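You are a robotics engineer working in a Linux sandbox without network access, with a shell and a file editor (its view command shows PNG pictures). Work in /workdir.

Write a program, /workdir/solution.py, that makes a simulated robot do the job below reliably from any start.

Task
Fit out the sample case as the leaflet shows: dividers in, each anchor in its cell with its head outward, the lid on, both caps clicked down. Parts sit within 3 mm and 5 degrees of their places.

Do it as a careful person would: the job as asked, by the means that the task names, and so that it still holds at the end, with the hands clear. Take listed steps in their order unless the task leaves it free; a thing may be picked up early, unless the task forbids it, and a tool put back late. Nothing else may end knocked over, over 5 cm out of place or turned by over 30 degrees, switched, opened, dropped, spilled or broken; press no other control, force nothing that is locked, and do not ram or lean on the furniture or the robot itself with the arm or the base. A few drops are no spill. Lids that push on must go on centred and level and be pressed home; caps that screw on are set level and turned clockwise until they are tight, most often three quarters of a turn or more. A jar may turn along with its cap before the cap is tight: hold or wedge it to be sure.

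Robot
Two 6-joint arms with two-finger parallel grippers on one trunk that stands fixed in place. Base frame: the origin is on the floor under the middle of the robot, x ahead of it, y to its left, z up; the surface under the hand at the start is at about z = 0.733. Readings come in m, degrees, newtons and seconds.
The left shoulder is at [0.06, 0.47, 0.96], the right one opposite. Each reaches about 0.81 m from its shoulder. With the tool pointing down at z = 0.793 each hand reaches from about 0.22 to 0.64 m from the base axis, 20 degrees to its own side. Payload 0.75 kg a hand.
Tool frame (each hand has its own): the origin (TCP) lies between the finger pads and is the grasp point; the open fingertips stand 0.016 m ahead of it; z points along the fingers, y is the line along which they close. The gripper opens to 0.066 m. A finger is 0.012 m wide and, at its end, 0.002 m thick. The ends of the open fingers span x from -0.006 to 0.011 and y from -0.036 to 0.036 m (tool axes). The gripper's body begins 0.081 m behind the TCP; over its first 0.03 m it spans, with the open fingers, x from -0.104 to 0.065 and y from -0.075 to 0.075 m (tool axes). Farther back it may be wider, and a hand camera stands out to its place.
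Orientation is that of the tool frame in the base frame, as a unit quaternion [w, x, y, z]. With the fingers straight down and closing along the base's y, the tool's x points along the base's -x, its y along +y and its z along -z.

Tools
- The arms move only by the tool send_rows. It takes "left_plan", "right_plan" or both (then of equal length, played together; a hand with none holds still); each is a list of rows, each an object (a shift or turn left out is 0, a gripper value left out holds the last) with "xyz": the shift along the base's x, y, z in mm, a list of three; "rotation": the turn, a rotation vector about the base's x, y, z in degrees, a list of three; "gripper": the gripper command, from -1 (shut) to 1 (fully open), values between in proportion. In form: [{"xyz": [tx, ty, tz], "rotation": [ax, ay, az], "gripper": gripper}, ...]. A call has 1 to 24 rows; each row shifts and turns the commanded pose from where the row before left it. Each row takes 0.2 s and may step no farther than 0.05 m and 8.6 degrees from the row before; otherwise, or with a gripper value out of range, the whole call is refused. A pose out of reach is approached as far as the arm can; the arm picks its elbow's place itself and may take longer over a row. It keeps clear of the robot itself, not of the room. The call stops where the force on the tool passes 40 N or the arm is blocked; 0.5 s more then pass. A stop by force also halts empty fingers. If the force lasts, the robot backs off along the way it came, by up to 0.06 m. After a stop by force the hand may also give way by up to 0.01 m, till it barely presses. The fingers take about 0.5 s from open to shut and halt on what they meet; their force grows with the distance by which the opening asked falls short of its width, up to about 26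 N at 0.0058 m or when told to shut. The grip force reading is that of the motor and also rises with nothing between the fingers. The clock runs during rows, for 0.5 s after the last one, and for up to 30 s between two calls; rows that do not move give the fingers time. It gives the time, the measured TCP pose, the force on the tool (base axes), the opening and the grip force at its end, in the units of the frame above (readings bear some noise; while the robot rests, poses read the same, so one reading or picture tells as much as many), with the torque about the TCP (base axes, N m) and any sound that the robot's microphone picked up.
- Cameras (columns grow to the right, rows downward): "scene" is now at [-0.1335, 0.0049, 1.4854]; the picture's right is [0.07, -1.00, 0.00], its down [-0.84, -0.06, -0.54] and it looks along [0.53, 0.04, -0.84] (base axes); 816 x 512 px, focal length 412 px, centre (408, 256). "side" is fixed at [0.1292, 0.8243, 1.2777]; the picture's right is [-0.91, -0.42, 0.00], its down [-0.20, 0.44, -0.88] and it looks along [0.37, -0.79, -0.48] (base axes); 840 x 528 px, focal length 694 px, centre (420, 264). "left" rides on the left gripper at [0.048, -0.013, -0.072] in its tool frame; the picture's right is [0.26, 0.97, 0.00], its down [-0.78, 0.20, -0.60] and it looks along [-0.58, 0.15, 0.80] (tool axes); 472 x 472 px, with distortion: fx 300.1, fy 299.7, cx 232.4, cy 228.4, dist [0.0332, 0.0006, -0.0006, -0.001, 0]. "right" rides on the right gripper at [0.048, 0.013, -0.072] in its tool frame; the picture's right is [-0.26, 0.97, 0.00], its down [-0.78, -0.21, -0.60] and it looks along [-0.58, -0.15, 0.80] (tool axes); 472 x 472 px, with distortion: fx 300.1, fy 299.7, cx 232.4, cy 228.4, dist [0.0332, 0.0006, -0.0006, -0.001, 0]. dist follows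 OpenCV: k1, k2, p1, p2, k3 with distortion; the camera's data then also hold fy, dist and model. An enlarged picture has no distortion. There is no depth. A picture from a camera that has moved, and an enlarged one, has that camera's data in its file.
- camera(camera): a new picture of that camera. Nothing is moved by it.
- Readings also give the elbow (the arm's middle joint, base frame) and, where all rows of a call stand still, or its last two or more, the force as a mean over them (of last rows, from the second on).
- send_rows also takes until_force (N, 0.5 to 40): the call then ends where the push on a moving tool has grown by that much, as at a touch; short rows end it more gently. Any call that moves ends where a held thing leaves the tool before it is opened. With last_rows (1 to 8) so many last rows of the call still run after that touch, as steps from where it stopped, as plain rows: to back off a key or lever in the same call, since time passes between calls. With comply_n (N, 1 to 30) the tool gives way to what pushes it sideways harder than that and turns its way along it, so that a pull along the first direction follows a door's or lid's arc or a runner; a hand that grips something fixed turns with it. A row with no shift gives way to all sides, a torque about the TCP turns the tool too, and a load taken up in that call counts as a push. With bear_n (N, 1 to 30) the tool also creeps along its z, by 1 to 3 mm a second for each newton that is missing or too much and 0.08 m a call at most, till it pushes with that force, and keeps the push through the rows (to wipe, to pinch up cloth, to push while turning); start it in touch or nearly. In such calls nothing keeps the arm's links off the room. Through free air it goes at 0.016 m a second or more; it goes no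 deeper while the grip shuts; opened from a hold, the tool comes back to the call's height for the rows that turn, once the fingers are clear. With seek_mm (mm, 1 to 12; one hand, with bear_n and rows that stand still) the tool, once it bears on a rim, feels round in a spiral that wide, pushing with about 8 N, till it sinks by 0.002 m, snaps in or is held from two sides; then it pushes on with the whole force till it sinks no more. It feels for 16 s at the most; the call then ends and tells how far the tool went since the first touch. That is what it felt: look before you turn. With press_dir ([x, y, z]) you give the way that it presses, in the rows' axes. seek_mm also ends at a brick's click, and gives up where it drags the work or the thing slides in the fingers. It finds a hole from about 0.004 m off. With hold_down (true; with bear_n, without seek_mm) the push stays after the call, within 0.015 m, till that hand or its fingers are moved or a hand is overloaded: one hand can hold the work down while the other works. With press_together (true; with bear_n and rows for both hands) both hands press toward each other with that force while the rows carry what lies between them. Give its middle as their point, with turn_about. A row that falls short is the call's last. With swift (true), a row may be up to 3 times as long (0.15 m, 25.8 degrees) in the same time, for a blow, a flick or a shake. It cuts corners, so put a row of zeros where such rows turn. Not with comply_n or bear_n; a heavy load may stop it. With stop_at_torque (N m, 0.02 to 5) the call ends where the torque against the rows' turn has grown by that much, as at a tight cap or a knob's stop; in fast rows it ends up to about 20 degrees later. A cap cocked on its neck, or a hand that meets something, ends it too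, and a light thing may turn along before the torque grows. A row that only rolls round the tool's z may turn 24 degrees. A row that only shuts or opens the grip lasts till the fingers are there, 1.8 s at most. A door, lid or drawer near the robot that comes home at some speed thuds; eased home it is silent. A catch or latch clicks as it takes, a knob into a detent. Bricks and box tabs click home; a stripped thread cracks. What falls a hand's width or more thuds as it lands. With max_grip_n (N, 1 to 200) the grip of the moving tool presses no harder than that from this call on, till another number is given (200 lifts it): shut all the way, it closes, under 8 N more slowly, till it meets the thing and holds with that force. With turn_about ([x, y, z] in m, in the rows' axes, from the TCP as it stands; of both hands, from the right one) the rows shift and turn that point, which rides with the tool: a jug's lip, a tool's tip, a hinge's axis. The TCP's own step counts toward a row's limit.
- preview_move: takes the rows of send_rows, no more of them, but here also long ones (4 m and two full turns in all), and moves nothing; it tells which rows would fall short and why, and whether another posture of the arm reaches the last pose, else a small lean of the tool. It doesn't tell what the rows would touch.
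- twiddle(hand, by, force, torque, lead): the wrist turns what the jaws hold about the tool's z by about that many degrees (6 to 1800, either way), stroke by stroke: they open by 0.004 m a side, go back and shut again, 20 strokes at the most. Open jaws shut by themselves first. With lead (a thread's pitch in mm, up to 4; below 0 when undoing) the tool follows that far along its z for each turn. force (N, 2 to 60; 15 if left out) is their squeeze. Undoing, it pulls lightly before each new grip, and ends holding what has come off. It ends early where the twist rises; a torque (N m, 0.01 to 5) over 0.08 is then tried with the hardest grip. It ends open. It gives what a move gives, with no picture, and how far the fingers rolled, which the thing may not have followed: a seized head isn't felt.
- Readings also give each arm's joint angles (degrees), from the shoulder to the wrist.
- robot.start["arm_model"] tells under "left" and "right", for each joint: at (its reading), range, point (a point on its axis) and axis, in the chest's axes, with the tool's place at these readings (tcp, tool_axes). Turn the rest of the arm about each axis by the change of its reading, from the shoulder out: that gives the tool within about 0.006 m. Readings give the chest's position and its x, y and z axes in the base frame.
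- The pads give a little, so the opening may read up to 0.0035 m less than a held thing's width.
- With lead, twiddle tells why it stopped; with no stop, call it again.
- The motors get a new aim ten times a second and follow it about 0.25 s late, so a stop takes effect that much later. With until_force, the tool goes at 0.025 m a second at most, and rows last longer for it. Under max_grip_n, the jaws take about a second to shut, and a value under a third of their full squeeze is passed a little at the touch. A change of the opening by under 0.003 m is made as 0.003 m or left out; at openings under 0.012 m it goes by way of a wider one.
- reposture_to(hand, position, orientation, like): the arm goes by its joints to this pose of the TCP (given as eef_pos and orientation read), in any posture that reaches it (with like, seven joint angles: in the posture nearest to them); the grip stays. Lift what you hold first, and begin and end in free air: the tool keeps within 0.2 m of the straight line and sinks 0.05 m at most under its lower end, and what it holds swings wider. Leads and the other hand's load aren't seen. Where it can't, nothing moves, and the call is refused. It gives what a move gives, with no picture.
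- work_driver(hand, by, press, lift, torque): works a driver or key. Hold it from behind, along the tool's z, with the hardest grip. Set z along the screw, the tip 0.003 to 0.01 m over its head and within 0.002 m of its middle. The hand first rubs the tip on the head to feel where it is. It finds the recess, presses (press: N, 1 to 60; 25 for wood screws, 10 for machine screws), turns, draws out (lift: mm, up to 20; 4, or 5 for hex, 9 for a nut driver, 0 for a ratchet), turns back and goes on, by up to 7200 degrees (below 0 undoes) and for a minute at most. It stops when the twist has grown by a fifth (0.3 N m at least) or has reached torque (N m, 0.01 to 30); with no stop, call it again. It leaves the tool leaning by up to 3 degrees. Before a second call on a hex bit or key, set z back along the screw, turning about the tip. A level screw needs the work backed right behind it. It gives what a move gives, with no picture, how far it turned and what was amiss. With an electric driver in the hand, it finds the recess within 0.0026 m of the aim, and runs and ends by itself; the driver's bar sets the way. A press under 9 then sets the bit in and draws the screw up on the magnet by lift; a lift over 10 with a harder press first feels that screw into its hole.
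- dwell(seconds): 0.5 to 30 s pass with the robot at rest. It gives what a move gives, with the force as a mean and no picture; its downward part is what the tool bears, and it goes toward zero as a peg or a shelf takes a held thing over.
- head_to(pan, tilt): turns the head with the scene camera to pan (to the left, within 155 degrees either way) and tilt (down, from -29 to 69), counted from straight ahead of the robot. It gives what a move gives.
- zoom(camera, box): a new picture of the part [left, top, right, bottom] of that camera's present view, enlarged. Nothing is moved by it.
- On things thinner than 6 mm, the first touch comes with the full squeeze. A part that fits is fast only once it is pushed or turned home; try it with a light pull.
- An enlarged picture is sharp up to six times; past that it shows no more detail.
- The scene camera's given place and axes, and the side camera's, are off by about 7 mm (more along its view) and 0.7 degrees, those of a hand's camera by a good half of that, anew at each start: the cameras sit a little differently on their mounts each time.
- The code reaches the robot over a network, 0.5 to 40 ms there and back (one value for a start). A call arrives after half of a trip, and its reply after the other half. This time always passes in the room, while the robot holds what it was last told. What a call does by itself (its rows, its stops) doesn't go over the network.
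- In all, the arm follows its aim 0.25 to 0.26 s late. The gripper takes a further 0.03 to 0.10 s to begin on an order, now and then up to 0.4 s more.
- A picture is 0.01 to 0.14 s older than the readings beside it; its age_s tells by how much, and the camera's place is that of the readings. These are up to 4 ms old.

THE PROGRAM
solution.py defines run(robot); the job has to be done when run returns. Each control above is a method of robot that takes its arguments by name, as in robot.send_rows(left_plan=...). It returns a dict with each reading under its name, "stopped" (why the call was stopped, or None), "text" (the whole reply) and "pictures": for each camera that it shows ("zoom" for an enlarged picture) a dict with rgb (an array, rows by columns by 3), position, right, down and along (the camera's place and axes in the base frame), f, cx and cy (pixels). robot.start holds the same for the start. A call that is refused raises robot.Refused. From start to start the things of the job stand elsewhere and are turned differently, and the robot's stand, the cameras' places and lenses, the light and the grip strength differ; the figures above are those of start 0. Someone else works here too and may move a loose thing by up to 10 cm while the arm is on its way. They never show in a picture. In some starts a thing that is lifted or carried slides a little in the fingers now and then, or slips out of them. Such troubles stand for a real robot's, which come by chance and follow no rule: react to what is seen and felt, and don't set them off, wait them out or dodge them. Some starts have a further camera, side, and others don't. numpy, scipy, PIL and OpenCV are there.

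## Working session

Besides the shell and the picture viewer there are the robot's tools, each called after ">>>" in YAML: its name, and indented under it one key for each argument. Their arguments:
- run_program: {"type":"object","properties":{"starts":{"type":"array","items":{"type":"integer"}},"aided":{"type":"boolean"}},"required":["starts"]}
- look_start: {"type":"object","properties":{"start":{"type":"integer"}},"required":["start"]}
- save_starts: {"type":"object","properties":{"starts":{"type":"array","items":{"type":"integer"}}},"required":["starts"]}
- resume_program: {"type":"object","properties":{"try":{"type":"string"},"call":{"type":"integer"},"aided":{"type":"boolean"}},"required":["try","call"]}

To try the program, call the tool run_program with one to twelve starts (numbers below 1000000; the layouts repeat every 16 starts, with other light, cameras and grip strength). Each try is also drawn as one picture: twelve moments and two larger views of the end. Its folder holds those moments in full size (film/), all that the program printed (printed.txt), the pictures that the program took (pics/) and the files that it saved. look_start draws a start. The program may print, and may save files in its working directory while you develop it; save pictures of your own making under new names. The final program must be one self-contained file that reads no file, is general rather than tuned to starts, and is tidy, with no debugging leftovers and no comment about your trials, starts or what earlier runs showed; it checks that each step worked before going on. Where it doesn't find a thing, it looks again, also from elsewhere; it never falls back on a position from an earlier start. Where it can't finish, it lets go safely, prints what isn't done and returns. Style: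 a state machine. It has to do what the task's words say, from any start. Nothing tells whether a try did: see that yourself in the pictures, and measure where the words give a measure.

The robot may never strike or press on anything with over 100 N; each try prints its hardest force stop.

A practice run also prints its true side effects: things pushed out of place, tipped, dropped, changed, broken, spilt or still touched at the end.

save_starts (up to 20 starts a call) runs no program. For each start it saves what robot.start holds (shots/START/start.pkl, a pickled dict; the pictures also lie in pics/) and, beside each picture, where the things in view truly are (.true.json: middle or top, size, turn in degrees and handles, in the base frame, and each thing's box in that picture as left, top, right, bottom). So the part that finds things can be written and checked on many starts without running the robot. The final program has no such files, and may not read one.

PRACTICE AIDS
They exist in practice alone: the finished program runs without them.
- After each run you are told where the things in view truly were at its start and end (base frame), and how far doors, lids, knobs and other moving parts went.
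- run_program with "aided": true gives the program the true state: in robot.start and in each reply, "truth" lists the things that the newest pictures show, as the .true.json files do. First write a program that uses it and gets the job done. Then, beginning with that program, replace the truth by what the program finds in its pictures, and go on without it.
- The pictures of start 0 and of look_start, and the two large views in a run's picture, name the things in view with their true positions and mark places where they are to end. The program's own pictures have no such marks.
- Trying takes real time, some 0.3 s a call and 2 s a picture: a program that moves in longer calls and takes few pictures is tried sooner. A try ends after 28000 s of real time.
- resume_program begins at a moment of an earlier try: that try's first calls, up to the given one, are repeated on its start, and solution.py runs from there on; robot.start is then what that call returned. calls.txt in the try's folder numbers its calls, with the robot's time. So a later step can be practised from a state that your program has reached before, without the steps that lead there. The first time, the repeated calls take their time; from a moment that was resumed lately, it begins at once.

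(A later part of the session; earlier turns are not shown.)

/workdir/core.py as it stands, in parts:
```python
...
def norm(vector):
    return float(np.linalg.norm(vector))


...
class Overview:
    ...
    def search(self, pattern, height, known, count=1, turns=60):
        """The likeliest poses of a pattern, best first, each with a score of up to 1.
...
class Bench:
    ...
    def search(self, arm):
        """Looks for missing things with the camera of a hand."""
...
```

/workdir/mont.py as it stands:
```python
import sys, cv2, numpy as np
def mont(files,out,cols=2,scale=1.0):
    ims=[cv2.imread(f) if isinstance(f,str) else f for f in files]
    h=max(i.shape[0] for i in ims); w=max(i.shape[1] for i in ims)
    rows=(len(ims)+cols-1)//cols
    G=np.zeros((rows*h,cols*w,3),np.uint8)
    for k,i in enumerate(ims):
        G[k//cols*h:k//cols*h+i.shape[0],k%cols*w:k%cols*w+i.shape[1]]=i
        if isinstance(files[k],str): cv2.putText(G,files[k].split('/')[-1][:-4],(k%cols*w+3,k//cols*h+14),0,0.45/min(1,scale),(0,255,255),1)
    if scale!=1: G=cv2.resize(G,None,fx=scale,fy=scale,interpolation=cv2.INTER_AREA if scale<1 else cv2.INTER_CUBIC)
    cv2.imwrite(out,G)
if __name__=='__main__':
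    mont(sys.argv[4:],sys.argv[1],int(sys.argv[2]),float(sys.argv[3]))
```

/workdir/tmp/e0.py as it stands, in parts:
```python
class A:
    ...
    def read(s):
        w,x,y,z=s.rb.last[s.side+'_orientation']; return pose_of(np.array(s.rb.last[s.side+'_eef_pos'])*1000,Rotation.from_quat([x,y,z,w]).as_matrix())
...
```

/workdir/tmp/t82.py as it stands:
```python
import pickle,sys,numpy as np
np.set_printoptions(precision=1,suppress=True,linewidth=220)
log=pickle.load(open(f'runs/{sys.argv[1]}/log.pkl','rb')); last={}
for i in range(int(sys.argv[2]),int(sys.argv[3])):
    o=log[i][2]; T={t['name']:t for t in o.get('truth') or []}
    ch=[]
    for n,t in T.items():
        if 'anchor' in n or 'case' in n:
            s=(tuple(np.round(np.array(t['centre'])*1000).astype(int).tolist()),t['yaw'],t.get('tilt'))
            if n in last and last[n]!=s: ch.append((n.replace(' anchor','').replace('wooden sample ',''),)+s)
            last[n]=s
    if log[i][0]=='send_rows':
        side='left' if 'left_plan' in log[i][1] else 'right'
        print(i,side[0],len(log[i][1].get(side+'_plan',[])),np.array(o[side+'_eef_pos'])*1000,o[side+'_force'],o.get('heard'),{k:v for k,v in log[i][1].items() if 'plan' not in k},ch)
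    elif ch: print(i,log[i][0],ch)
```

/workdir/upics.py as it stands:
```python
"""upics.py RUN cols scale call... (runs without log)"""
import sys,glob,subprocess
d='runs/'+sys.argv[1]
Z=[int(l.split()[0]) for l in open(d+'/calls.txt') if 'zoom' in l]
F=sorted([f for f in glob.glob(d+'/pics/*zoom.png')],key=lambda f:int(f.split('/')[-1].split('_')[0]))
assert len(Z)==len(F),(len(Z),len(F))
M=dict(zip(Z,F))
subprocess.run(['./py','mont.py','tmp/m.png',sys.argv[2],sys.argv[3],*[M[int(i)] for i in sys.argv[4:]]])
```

View /workdir/tmp/m.png

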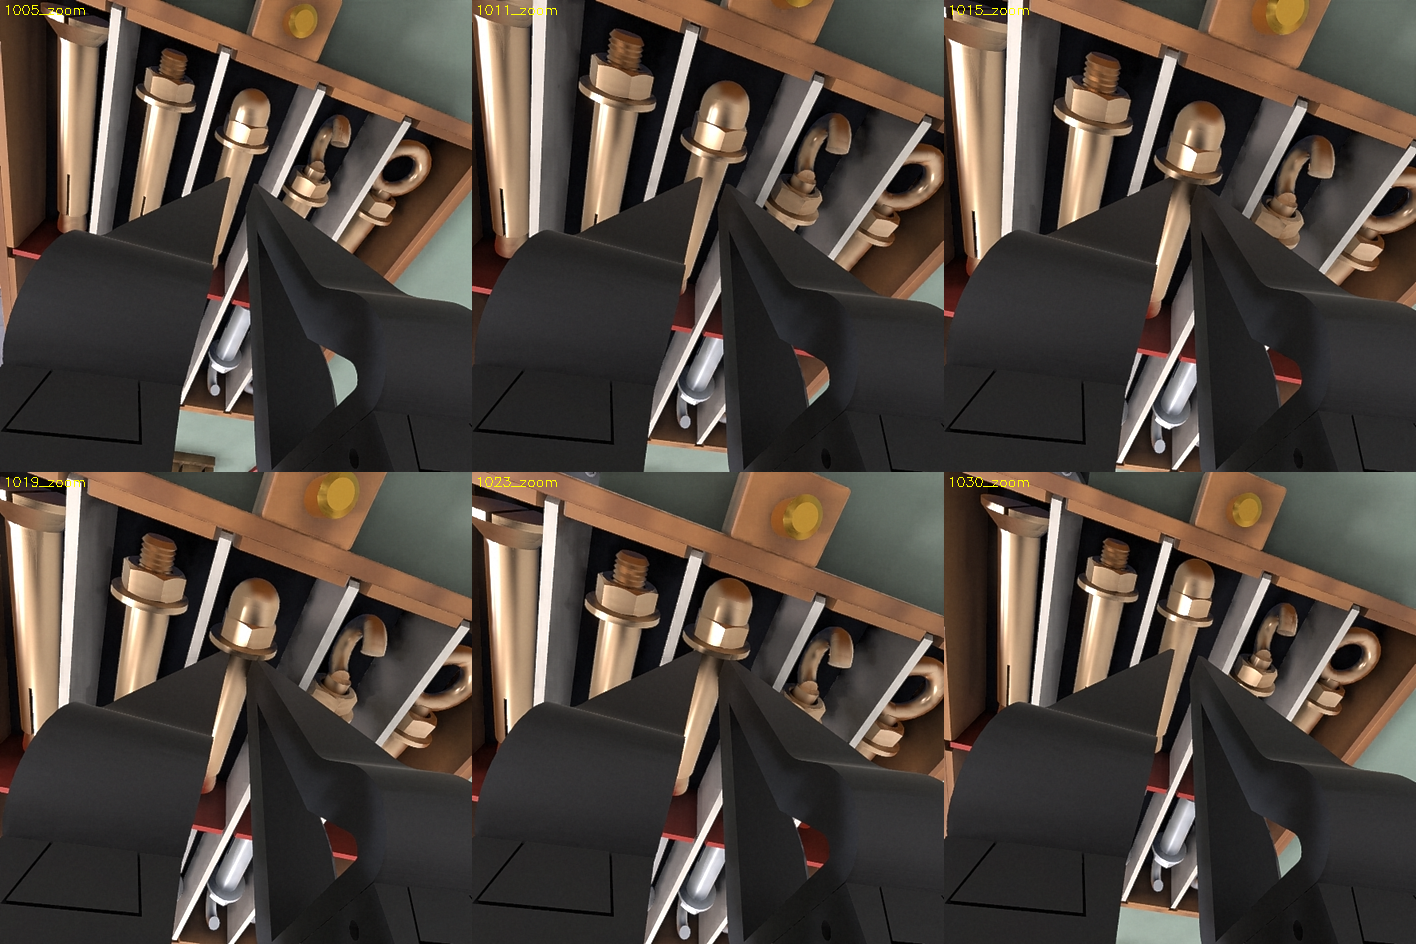

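```bash
cd /workdir && grep -h -E "ROLLED .* (left|right) 8 " runs/0[56]*/printed.txt /dev/null -H | sed 's/runs.//; s/.printed.txt//; s/ anchor//; s/ROLLED//' | cut -c1-150 | tail -50
```

```text
052_start153:  95 1758  silver stud right 8 [-1.7 -1.1] [-2.3  0.2 -0.1] -> [-1.1 -1.8] [-1.4 -0.9 -0.1]
053_start148: 914 1313  gold stud right 8 [-1.9  1.6] [ 2.5  2.  -0.1] -> [-0.8  0.3] [ 0.5  1.  -0.1]
053_start162:1072 1446  gold stud right 8 [-2.3 -1.9] [ 1.8 -0.9 -0.1] -> [ 0.3 -0.3] [-0.3  0.  -0.1]
053_start168:1034 1416  gold stud left 8 [-1.9  1.2] [ 2.1  1.1 -0.1] -> [-0.6  0.2] [ 0.1  0.  -0.1]
053_start170: 922 1272  gold dome left 8 [-2.   1.5] [1.5 0.8 0.8] -> [-0.5  1.1] [0.5 0.9 0.8]
057_start167:1157 1564  silver countersunk left 8 [-2.4  0.1] [2.5 0.7 0.4] -> [-8.9  0.6] [2.5 0.7 0.4]
057_start173:1302 1948  gold eye left 8 [-4.5 -0.1] [ 3.3 -0.1 -0.1] -> [ 0.2 -2.2] [-0.7 -2.  -0.1]
057_start173:1337 1999  gold dome left 8 [-2.3  0.7] [ 2.5  0.9 -0.2] -> [-0.1  0.7] [ 0.5  1.  -0.2]
057_start173:1361 2039  gold countersunk left 8 [-2.4  1.2] [2.3 0.9 0.4] -> [0.2 0.8] [-0.7  1.  -0.6]
057_start175:1264 1811  gold dome left 8 [-2.1 -1.7] [ 2.3 -1.9  0.8] -> [-1.6 -2.5] [ 1.9 -2.8 -0.2]
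057_start176:1004 1329  gold dome left 8 [-1.8 -1.1] [ 2.5 -0.9  0.8] -> [-0.9 -2.2] [ 1.6 -2.9  0.8]
057_start179:1054 1356  gold hook left 8 [-1.8  1.4] [2.  1.  0.7] -> [-1.9  1.6] [2.  1.  0.7]
057_start179:1108 1435  gold dome left 8 [-2.4 -0.5] [2.5 0.  0.8] -> [-1.8  1.1] [ 2.5  0.  -0.2]
057_start179:1218 1606  gold hook left 8 [-2.2  1.7] [2.  0.  0.7] -> [-0.2  1.1] [0.  0.  0.7]
059_start208:1017 1435  gold dome left 8 [-2.9  0.5] [3.5 0.2 0.8] -> [ 1.  -0.6] [-0.5 -1.  -0.2]
065_start210:1164 1672  gold stud right 8 [-1.8 -1.3] [ 2.5 -1.  -0.1] -> [-0.1 -0.8] [ 0.5 -1.  -0.1]
065_start212:1032 1519  silver stud left 8 [-1.6  1.5] [-2.5  1.  -0.1] -> [2.9 4.1] [ 2.5  4.  -0.1]
065_start218:1039 1421  gold stud left 8 [-1.8 -1.2] [ 2.5 -1.3 -0.1] -> [0.1 1.2] [-0.4  0.9 -0.1]
066_start303: 900 1260  gold stud right 8 [-1.9  1.4] [1.6 1.  0.9] -> [-0.4  0.4] [ 1.   0.2 -0.1]
066_start307: 941 1308  gold dome left 8 [-1.9  0.4] [ 2.5  1.1 -0.2] -> [-0.2  0.4] [ 0.5  1.  -0.2]
068_start312: 868 1209  gold dome left 8 [-2.6 -1.3] [ 2.5 -0.9  0.8] -> [-1.1  5.3] [ 0.4  5.  -0.2]
068_start319:1326 1866  gold eye left 8 [-1.7  1.3] [0.7 0.8 0.9] -> [ 1.8 -0.3] [-2.4 -1.1 -0.1]
068_start322:1068 1531  gold dome right 8 [-2.3 -0.2] [2.  0.5 0.8] -> [1.5 0.1] [-1.9  0.  -0.2]
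```

```bash
cd /workdir && awk '{printf "%s%s ", $1, ($4=="zoom"?"z":"")}' runs/076_start352/calls.txt | tr ' ' '\n' | tail -260 | tr '\n' ' '; echo; grep -n -v -E "send_rows$|zoom$" runs/076_start361/calls.txt | head
```

```text
935z 936z 937z 938z 939z 940z 941 942 943 944z 945z 946z 947 948z 949z 950z 951 952 953z 954z 955z 956 957 958 959z 960z 961z 962 963 964z 965z 966z 967z 968z 969z 970 971 972z 973z 974z 975 976z 977z 978z 979 980z 981z 982z 983 984z 985z 986z 987 988 989 990z 991z 992z 993 994 995z 996z 997z 998 999 1000 1001 1002z 1003z 1004 1005 1006 1007 1008z 1009z 1010 1011 1012 1013 1014 1015 1016z 1017z 1018z 1019 1020z 1021z 1022z 1023 1024 1025 1026 1027z 1028z 1029z 1030 1031z 1032z 1033z 1034 1035 1036 1037 1038z 1039z 1040z 1041 1042 1043 1044 1045z 1046z 1047z 1048 1049 1050z 1051z 1052 1053z 1054z 1055 1056 1057 1058 1059z 1060z 1061 1062 1063 1064 1065 1066z 1067z 1068 1069z 1070z 1071 1072 1073 1074z 1075z 1076 1077 1078z 1079z 1080 1081 1082z 1083z 1084 1085 1086 1087 1088z 1089z 1090z 1091 1092z 1093z 1094z 1095 1096 1097 1098z 1099z 1100z 1101 1102 1103 1104z 1105z 1106z 1107 1108 1109 1110z 1111z 1112z 1113z 1114z 1115z 1116 1117 1118 1119z 1120z 1121z 1122 1123 1124z 1125z 1126z 1127 1128 1129 1130z 1131z 1132 1133 1134 1135 1136z 1137z 1138 1139 1140z 1141z 1142 1143 1144 1145 1146z 1147z 1148z 1149 1150z 1151z 1152z 1153 1154z 1155z 1156z 1157 1158 1159 1160z 1161z 1162z 1163 1164 1165 1166 1167z 1168z 1169z 1170 1171 1172z 1173z 1174z 1175z 1176z 1177z 1178 1179 1180z 1181z 1182z 1183 1184 1185z 1186z 1187z 1188 1189 1190 1191z 1192z 1193z 1194 
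3:3 1.3 s head_to
```

```bash
cd /workdir && cat > tmp/t92.py <<'EOF'
import re,glob,collections,numpy as np
D=collections.defaultdict(list)
for f in glob.glob('runs/06[5-9]*/printed.txt')+glob.glob('runs/05[89]*/printed.txt'):
    for l in open(f):
        m=re.search(r'SEATED (\w+) (\w+) anchor .* true \[(.*?)\]',l)
        if m:
            v=np.array(m[3].split(),float); D[m[1],m[2]].append([v[0]*(-1 if m[1]=='gold' else 1),v[1]])
for k,v in sorted(D.items()):
    v=np.array(v); print(k,len(v),'along mean %.1f sd %.1f min %.1f max %.1f'%(v[:,0].mean(),v[:,0].std(),v[:,0].min(),v[:,0].max()),'across sd %.1f'%v[:,1].std())
EOF
./py tmp/t92.py; ./py upics.py 076_start352 3 1.0 996 997 1114 1115 1192 1193
```

```text
('gold', 'countersunk') 69 along mean 0.0 sd 1.0 min -1.8 max 5.5 across sd 1.0
('gold', 'dome') 70 along mean -0.8 sd 0.9 min -3.5 max 0.9 across sd 1.9
('gold', 'eye') 70 along mean 0.6 sd 0.7 min -0.8 max 2.2 across sd 1.7
('gold', 'hook') 69 along mean 0.4 sd 0.7 min -1.8 max 1.7 across sd 2.2
('gold', 'stud') 70 along mean -0.3 sd 0.8 min -2.0 max 1.3 across sd 1.9
('silver', 'countersunk') 67 along mean -0.1 sd 0.7 min -1.7 max 1.3 across sd 0.9
('silver', 'dome') 68 along mean -0.1 sd 0.7 min -2.4 max 1.5 across sd 1.2
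('silver', 'eye') 68 along mean 0.8 sd 0.7 min -1.3 max 2.4 across sd 1.7
('silver', 'hook') 67 along mean 0.3 sd 0.6 min -1.0 max 1.6 across sd 2.6
('silver', 'stud') 68 along mean -0.1 sd 0.8 min -2.5 max 1.7 across sd 1.1
```

View /workdir/tmp/m.png

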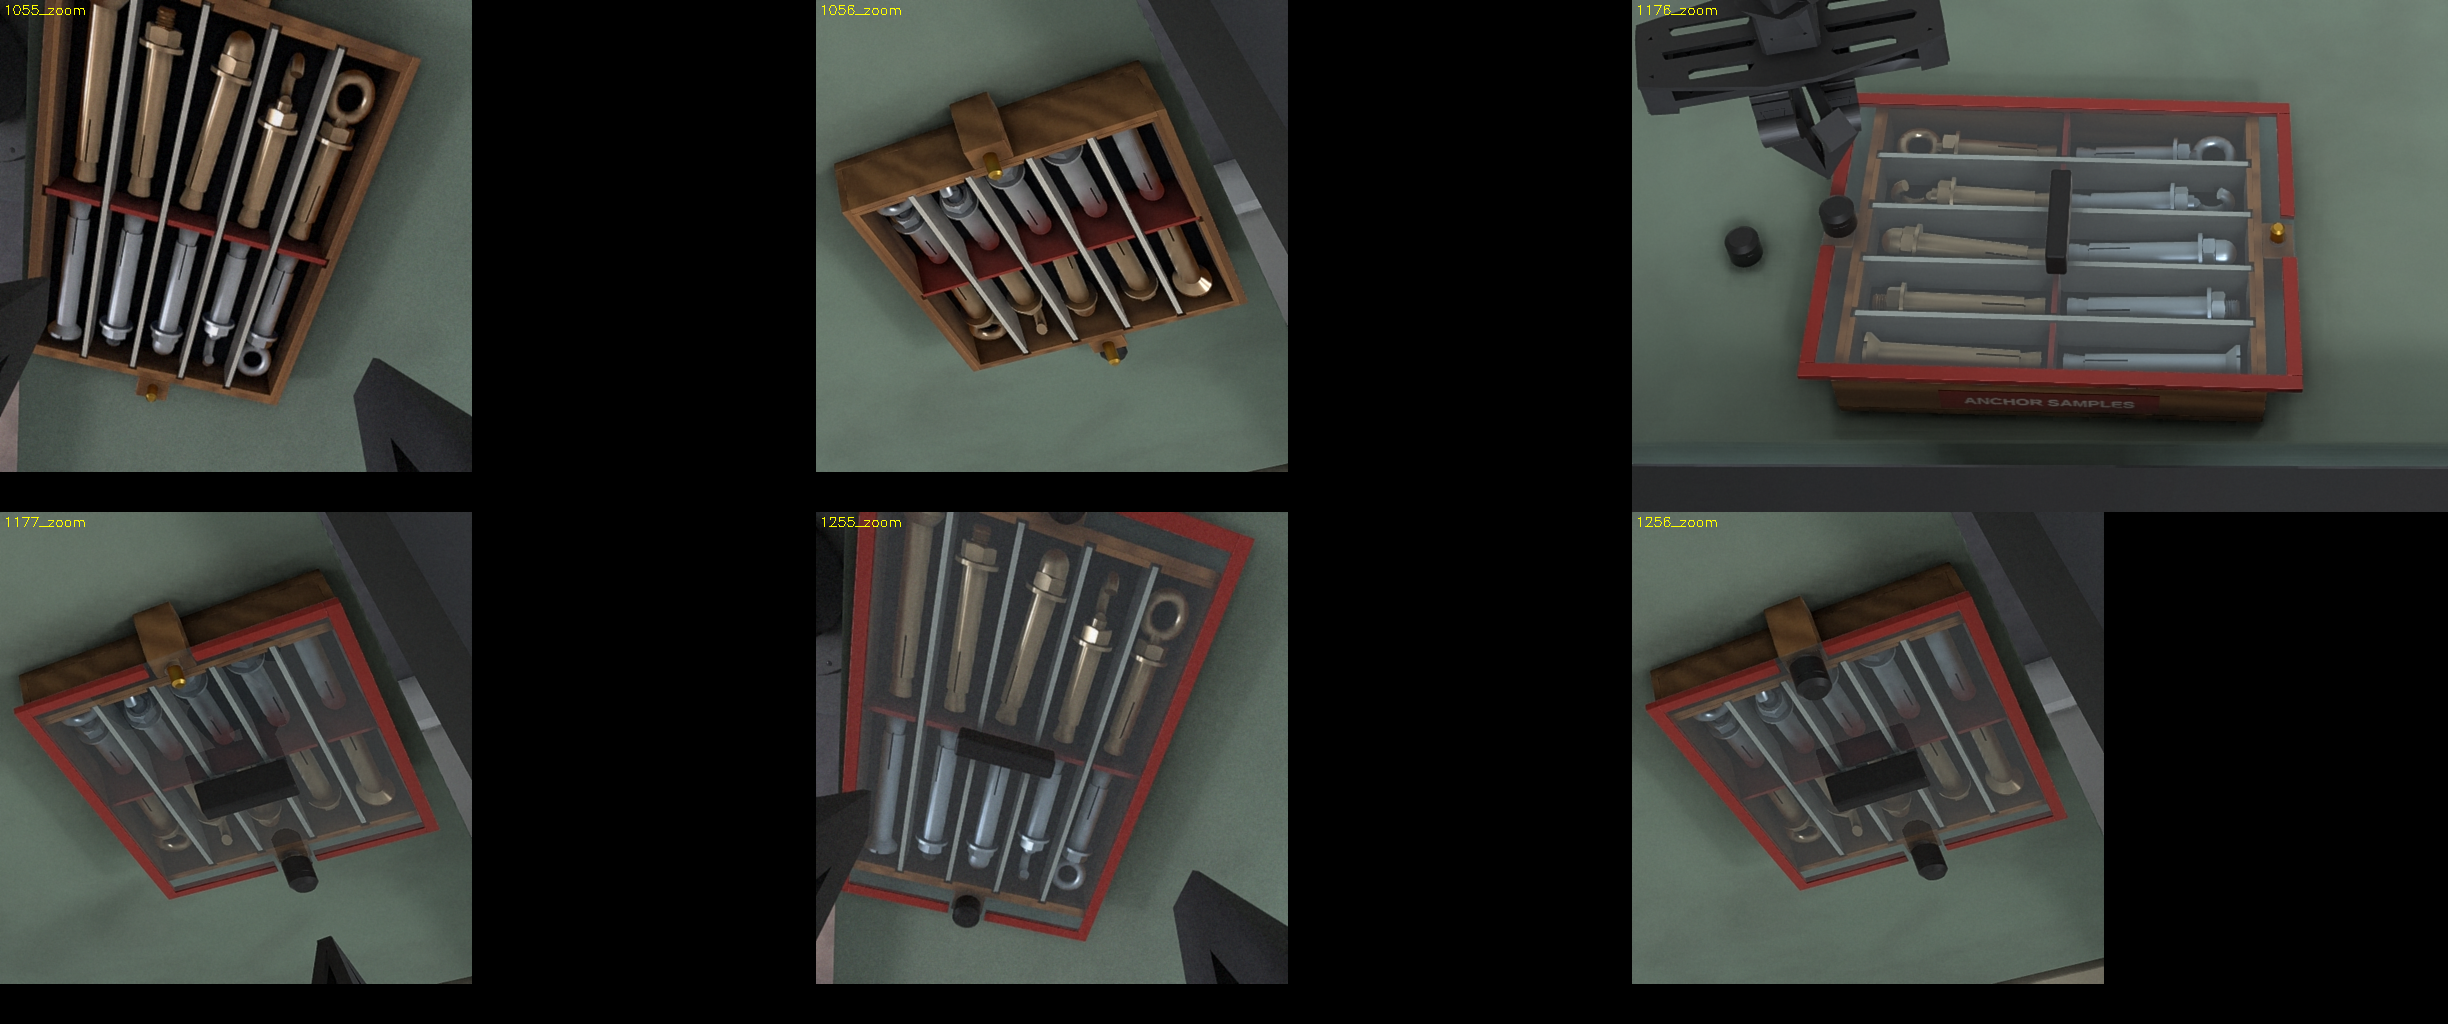

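```bash
cd /workdir && cat > tmp/t93.py <<'EOF'
import re,glob,collections,numpy as np
np.set_printoptions(precision=2,suppress=True,linewidth=200)
S,T,N=[],[],[]
for f in sorted(glob.glob('runs/06[5-9]*/printed.txt')+glob.glob('runs/05[89]*/printed.txt')+glob.glob('runs/072*/printed.txt')):
    L=open(f).read().split('\n'); last=None
    for a,b in zip(L,L[1:]):
        if 'INSPECT x' in a and "not seated ['lid'" in a and 'TRUE' in b:
            s=[np.array(x.split(),float) for x in re.findall(r'[xy] \[(.*?)\]',a)[:2]]; t=[np.array(x.split(),float) for x in re.findall(r'[xy] \[(.*?)\]',b)[:2]]
            if len(s[0])==10: last=(np.array(s),np.array(t)*[[-1]*5+[1]*5,[1]*10])
    if last: S.append(last[0]); T.append(last[1]); N.append(f.split('/')[1])
S,T=np.array(S),np.array(T); print(len(S),'eye hook dome stud cs x2')
for k,n in enumerate(('along','across')):
    print(n,'true-seen mean',(T-S)[:,k].mean(0),'sd',(T-S)[:,k].std(0)); print(n,'seen mean',S[:,k].mean(0),'sd',S[:,k].std(0),'max',np.abs(S[:,k]).max(0))
print('true max',np.sort(np.linalg.norm(T,axis=1).max(1))[-15:]); print('seen max',np.sort(np.linalg.norm(S,axis=1).max(1))[-15:])
for i,j in np.argwhere(np.linalg.norm(T,axis=1)>2.55): print(N[i],j,S[i,:,j],T[i,:,j])
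EOF
./py tmp/t93.py
```

```text
69 eye hook dome stud cs x2
along true-seen mean [ 0.5   0.31 -0.16 -0.04 -0.02  0.74  0.47  0.03  0.05 -0.13] sd [0.58 0.45 0.37 0.48 0.65 0.6  0.53 0.43 0.43 0.61]
along seen mean [ 0.   -0.   -0.57 -0.31  0.03 -0.06 -0.15 -0.16 -0.11 -0.01] sd [0.49 0.58 0.7  0.63 0.45 0.45 0.44 0.5  0.62 0.48] max [1.9 1.7 1.7 1.7 1.2 0.9 1.1 1.7 2.7 1.2]
across true-seen mean [-0.25 -0.28 -0.22 -0.13 -0.09 -0.19 -0.36 -0.21 -0.2  -0.11] sd [0.46 0.52 0.47 0.54 0.47 0.64 0.56 0.55 0.6  0.6 ]
across seen mean [-0.08  0.36  0.08  0.07  0.44 -0.03 -0.07  0.05 -0.23  0.34] sd [0.85 0.58 0.82 0.77 0.62 0.78 0.54 0.67 0.72 0.35] max [2.1 1.6 2.7 1.9 1.8 1.9 1.5 1.8 1.8 1.2]
true max [2.44 2.47 2.56 2.61 2.61 2.64 2.69 2.73 2.73 2.77 2.83 2.86 3.2  3.31 3.41]
seen max [1.84 1.84 1.84 1.84 1.9  1.92 1.92 1.92 1.94 1.94 2.08 2.12 2.19 2.95 3.  ]
058_start182 5 [-0.2 -1.5] [ 0.2 -2.6]
058_start187 5 [ 0.9 -0.3] [ 2. -2.]
059_start194 7 [0.2 1.8] [-0.4  2.7]
059_start207 3 [-1.2  1.7] [-1.3  2.4]
065_start212 8 [ 2.7 -1.2] [ 2.5 -2. ]
065_start218 0 [ 0.4 -1.8] [ 1.4 -3. ]
066_start304 0 [ 0.2 -1.8] [-0.2 -2.6]
066_start304 6 [ 0.6 -0.3] [ 2.1 -1.5]
066_start305 7 [-1.7 -0.6] [-2.4 -1.1]
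066_start310 5 [0.9 0.4] [ 2.8 -0.6]
068_start319 0 [ 1.9 -0.3] [ 2.4 -1.1]
068_start319 4 [0.1 0.4] [3.4 0.2]
069_start325 6 [ 0.3 -1. ] [ 1.6 -2. ]
069_start327 3 [-0.7 -1.5] [-1.2 -2.5]
069_start329 8 [-0.8 -0.8] [-2.  -1.8]
```

```bash
cd /workdir && for r in "065_start212 1032" "068_start319 1326" "068_start322 1068" "059_start208 1017" "066_start307 941" "065_start210 1164" "068_start312 868"; do set -- $r; echo "== $1"; ./py tmp/t82.py $1 $(($2-26)) $2 2>&1 | cut -c1-170; done
```

```text
== 065_start212
1007 l 8 [407.  104.7 773.6] [-8.8, 9.8, 3.3] None {} []
1011 l 12 [404.4 108.9 767. ] [-6.8, 6.9, 4.4] None {} [('silver stud', (403, 84, 744), 172.0, 86)]
1015 l 12 [404.1 109.7 767.8] [-2.5, 4.1, 1.9] None {} [('silver stud', (402, 85, 744), 171.0, 86)]
1018 zoom [('silver dome', (369, 86, 745), 63.0, 86)]
1019 l 12 [404.4 110.3 768. ] [1.2, -2.7, 1.7] None {} [('silver stud', (402, 86, 744), 171.0, 86)]
1023 l 12 [403.3 112.8 767.5] [-6.9, 7.4, 3.2] None {} [('silver stud', (401, 88, 744), 172.0, 86)]
1027 l 12 [402.8 110.2 767.1] [-5.5, 5.7, 4.9] None {} [('silver stud', (401, 89, 744), 172.0, 86)]
1028 l 20 [404.9 108.3 773.4] [4.0, -3.4, -5.3] None {} [('silver dome', (369, 86, 745), 62.0, 86)]
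1029 l 6 [405.  109.  793.7] [1.3, -1.3, -6.0] None {} []
== 068_start319
1305 l 8 [291.4  81.9 775.9] [-0.1, -0.3, 4.5] None {} []
1309 l 12 [288.   82.6 769.4] [-0.9, 0.9, 3.0] None {} [('gold eye', (290, 86, 746), -129.0, 85)]
1311 zoom [('gold eye', (290, 86, 746), -130.0, 85)]
1312 zoom [('gold eye', (290, 86, 746), -133.0, 85)]
1313 l 12 [287.1  81.6 769.6] [-1.2, 2.6, 3.0] None {} [('gold dome', (319, 20, 745), 179.0, 86), ('gold eye', (289, 86, 746), -130.0, 86), ('silver dome', (419, 68, 745)
1316 zoom [('gold eye', (289, 86, 746), -131.0, 86)]
1317 l 12 [284.9  81.  769.4] [-4.8, 8.3, 2.9] None {} [('gold eye', (287, 85, 746), -150.0, 85)]
1318 zoom [('gold eye', (287, 85, 746), -151.0, 85)]
1319 zoom [('gold eye', (287, 85, 746), -153.0, 85)]
1320 zoom [('gold eye', (287, 85, 745), -156.0, 85)]
1321 l 12 [286.7  81.8 769.1] [-2.5, 4.4, 3.6] None {} [('gold eye', (287, 85, 745), -154.0, 85), ('silver dome', (419, 68, 745), 30.0, 86)]
1322 l 20 [288.6  78.6 776.1] [3.2, -4.9, -3.9] None {} [('gold eye', (287, 85, 745), -156.0, 85)]
1323 l 6 [289.5  78.3 796. ] [0.0, 1.1, -5.6] None {} []
== 068_start322
1045 r 8 [355.6 -23.4 778.4] [-8.0, -12.9, 3.2] None {} []
1046 r 4 [356.3 -22.9 779.2] [-8.4, -12.2, 2.1] None {} []
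1047 r 4 [357.  -22.1 778.6] [-5.0, -10.3, 2.6] None {} []
1051 r 12 [354.6 -28.1 770.3] [-7.6, -11.5, 2.4] None {} [('gold dome', (358, -6, 746), -97.0, 86)]
1055 r 12 [354.  -29.9 770. ] [-3.2, -4.6, 2.8] None {} [('gold dome', (358, -8, 746), -96.0, 86)]
1059 r 12 [353.5 -31.7 769.6] [-5.2, -6.9, 3.7] None {} [('gold dome', (358, -9, 746), -97.0, 86), ('silver dome', (371, 101, 747), 84.0, 86)]
1063 r 12 [353.9 -29.7 769.2] [-6.9, -9.7, 5.5] None {} [('gold dome', (358, -10, 746), -97.0, 86)]
1064 r 20 [356. -26. 777.] [6.0, 12.2, -5.1] None {} []
1065 r 6 [355.6 -25.8 795.8] [0.1, 0.4, -5.4] None {} []
== 059_start208
995 l 8 [356.4  88.8 777.3] [0.5, 0.6, 3.0] None {} []
996 l 4 [357.1  89.7 776.7] [7.1, -9.1, -4.0] None {} []
1000 l 12 [354.3  94.4 769.7] [-3.5, 4.6, 2.9] None {} [('gold dome', (355, 83, 745), 4.0, 86)]
1004 l 12 [353.9  96.3 769.9] [1.2, -0.6, 3.3] None {} [('gold dome', (355, 84, 745), 4.0, 86)]
1007 zoom [('gold dome', (354, 85, 745), 4.0, 86)]
1008 l 12 [353.2  98.1 770. ] [-1.0, 2.8, 4.0] None {} [('gold dome', (354, 86, 745), 4.0, 86)]
1012 l 12 [353.4  96.  769.5] [-2.9, 6.8, 4.7] None {} [('gold dome', (354, 87, 745), 4.0, 86), ('silver dome', (351, -23, 746), -94.0, 86)]
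1013 l 20 [356.   92.3 778.4] [4.4, -4.3, -4.7] None {} []
1014 l 6 [356.   92.1 798.6] [0.8, -1.6, -6.1] None {} []
== 066_start307
916 l 12 [338.9  89.7 769.5] [-0.9, 1.7, 4.6] None {} [('silver eye', (418, -26, 747), -169.0, 85)]
920 l 12 [338.4  90.7 769.5] [-4.1, 6.4, 5.1] None {} [('gold eye', (417, 85, 747), 105.0, 85), ('silver eye', (418, -26, 747), -170.0, 85)]
924 l 12 [338.3  91.6 769.4] [-5.8, 6.6, 4.2] None {} [('silver eye', (418, -26, 747), -171.0, 85)]
926 zoom [('gold dome', (345, 84, 746), 5.0, 86)]
928 l 12 [338.   91.8 769.5] [-0.7, 0.0, 3.5] None {} [('gold dome', (345, 85, 746), 6.0, 86), ('gold eye', (416, 85, 747), 105.0, 85), ('silver countersunk', (271, -23, 
932 l 12 [337.4  92.5 769.4] [-3.6, 3.4, 5.8] None {} [('gold dome', (345, 86, 746), 7.0, 86)]
936 l 12 [338.1  89.3 769.2] [1.2, 0.1, 7.6] None {} [('gold eye', (417, 85, 747), 105.0, 85)]
937 l 20 [338.6  87.7 774. ] [-0.8, 0.3, -4.9] None {} []
938 l 6 [339.   87.3 791.8] [-0.8, 1.4, -7.0] None {} []
== 065_start210
1139 r 12 [413.9 -35.1 763.8] [-1.9, -1.9, 2.8] None {} []
1143 r 12 [413.4 -36.9 763.6] [-0.4, 0.1, 2.8] None {} [('gold dome', (378, -17, 739), -66.0, 86)]
1147 r 12 [413.4 -37.4 763.5] [4.9, 5.6, 3.6] None {} []
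1151 r 12 [413.  -37.4 763.4] [2.9, 3.3, 2.6] None {} [('gold stud', (416, -16, 739), 179.0, 87), ('silver dome', (377, 93, 739), 57.0, 86)]
1154 zoom [('gold stud', (416, -16, 739), 178.0, 88), ('gold dome', (378, -17, 739), -67.0, 86)]
1155 r 12 [412.1 -39.4 763.7] [-2.0, -1.1, 3.1] None {} [('gold stud', (415, -17, 740), 176.0, 90)]
1159 r 12 [412.6 -36.5 763.6] [-3.9, -3.7, 3.3] None {} [('gold stud', (415, -17, 739), -178.0, 86)]
1160 r 20 [414.6 -34.1 771.3] [11.3, 12.1, -5.2] None {} []
1161 r 6 [414.8 -34.9 790.3] [4.2, 3.5, -6.0] None {} []
== 068_start312
843 l 12 [351.4 104.5 773.3] [-2.3, 0.8, 6.0] None {} []
847 l 12 [351.6 104.8 773.3] [-3.5, 2.8, 4.4] None {} [('gold dome', (352, 85, 751), 67.0, 89)]
849 zoom [('silver dome', (347, -24, 751), -96.0, 86)]
850 zoom [('gold dome', (352, 86, 752), 67.0, 89)]
851 l 12 [351.5 105.2 773.5] [-1.6, 2.6, 5.0] None {} [('gold dome', (353, 86, 752), 48.0, 89)]
852 zoom [('gold dome', (354, 86, 751), 59.0, 87)]
853 zoom [('gold dome', (354, 86, 751), 50.0, 88)]
854 zoom [('gold dome', (354, 86, 752), 31.0, 89)]
855 l 12 [351.3 104.8 773.4] [0.7, -1.1, 3.5] None {} [('gold dome', (354, 87, 751), 92.0, 87)]
857 zoom [('gold dome', (354, 87, 751), 92.0, 88)]
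859 l 12 [351.  105.6 773.8] [-1.3, 0.9, 4.5] None {} [('gold dome', (354, 87, 752), 47.0, 89), ('silver stud', (310, -23, 751), -71.0, 86), ('silver dome', (347, -24, 75
860 zoom [('gold dome', (354, 87, 752), 44.0, 89)]
861 zoom [('gold dome', (354, 87, 752), 42.0, 89)]
862 zoom [('gold dome', (354, 87, 751), 43.0, 89)]
863 l 12 [351.7  99.  773.5] [-0.9, -0.3, 5.8] None {} [('gold dome', (355, 87, 750), 95.0, 86), ('silver stud', (310, -23, 751), -72.0, 86)]
864 l 20 [353.5  95.5 779.8] [3.6, -4.8, -5.6] None {} [('gold dome', (355, 87, 750), 93.0, 86), ('silver stud', (310, -23, 751), -71.0, 86)]
865 l 6 [353.   93.  801.2] [4.0, -4.4, -5.2] None {} []
```

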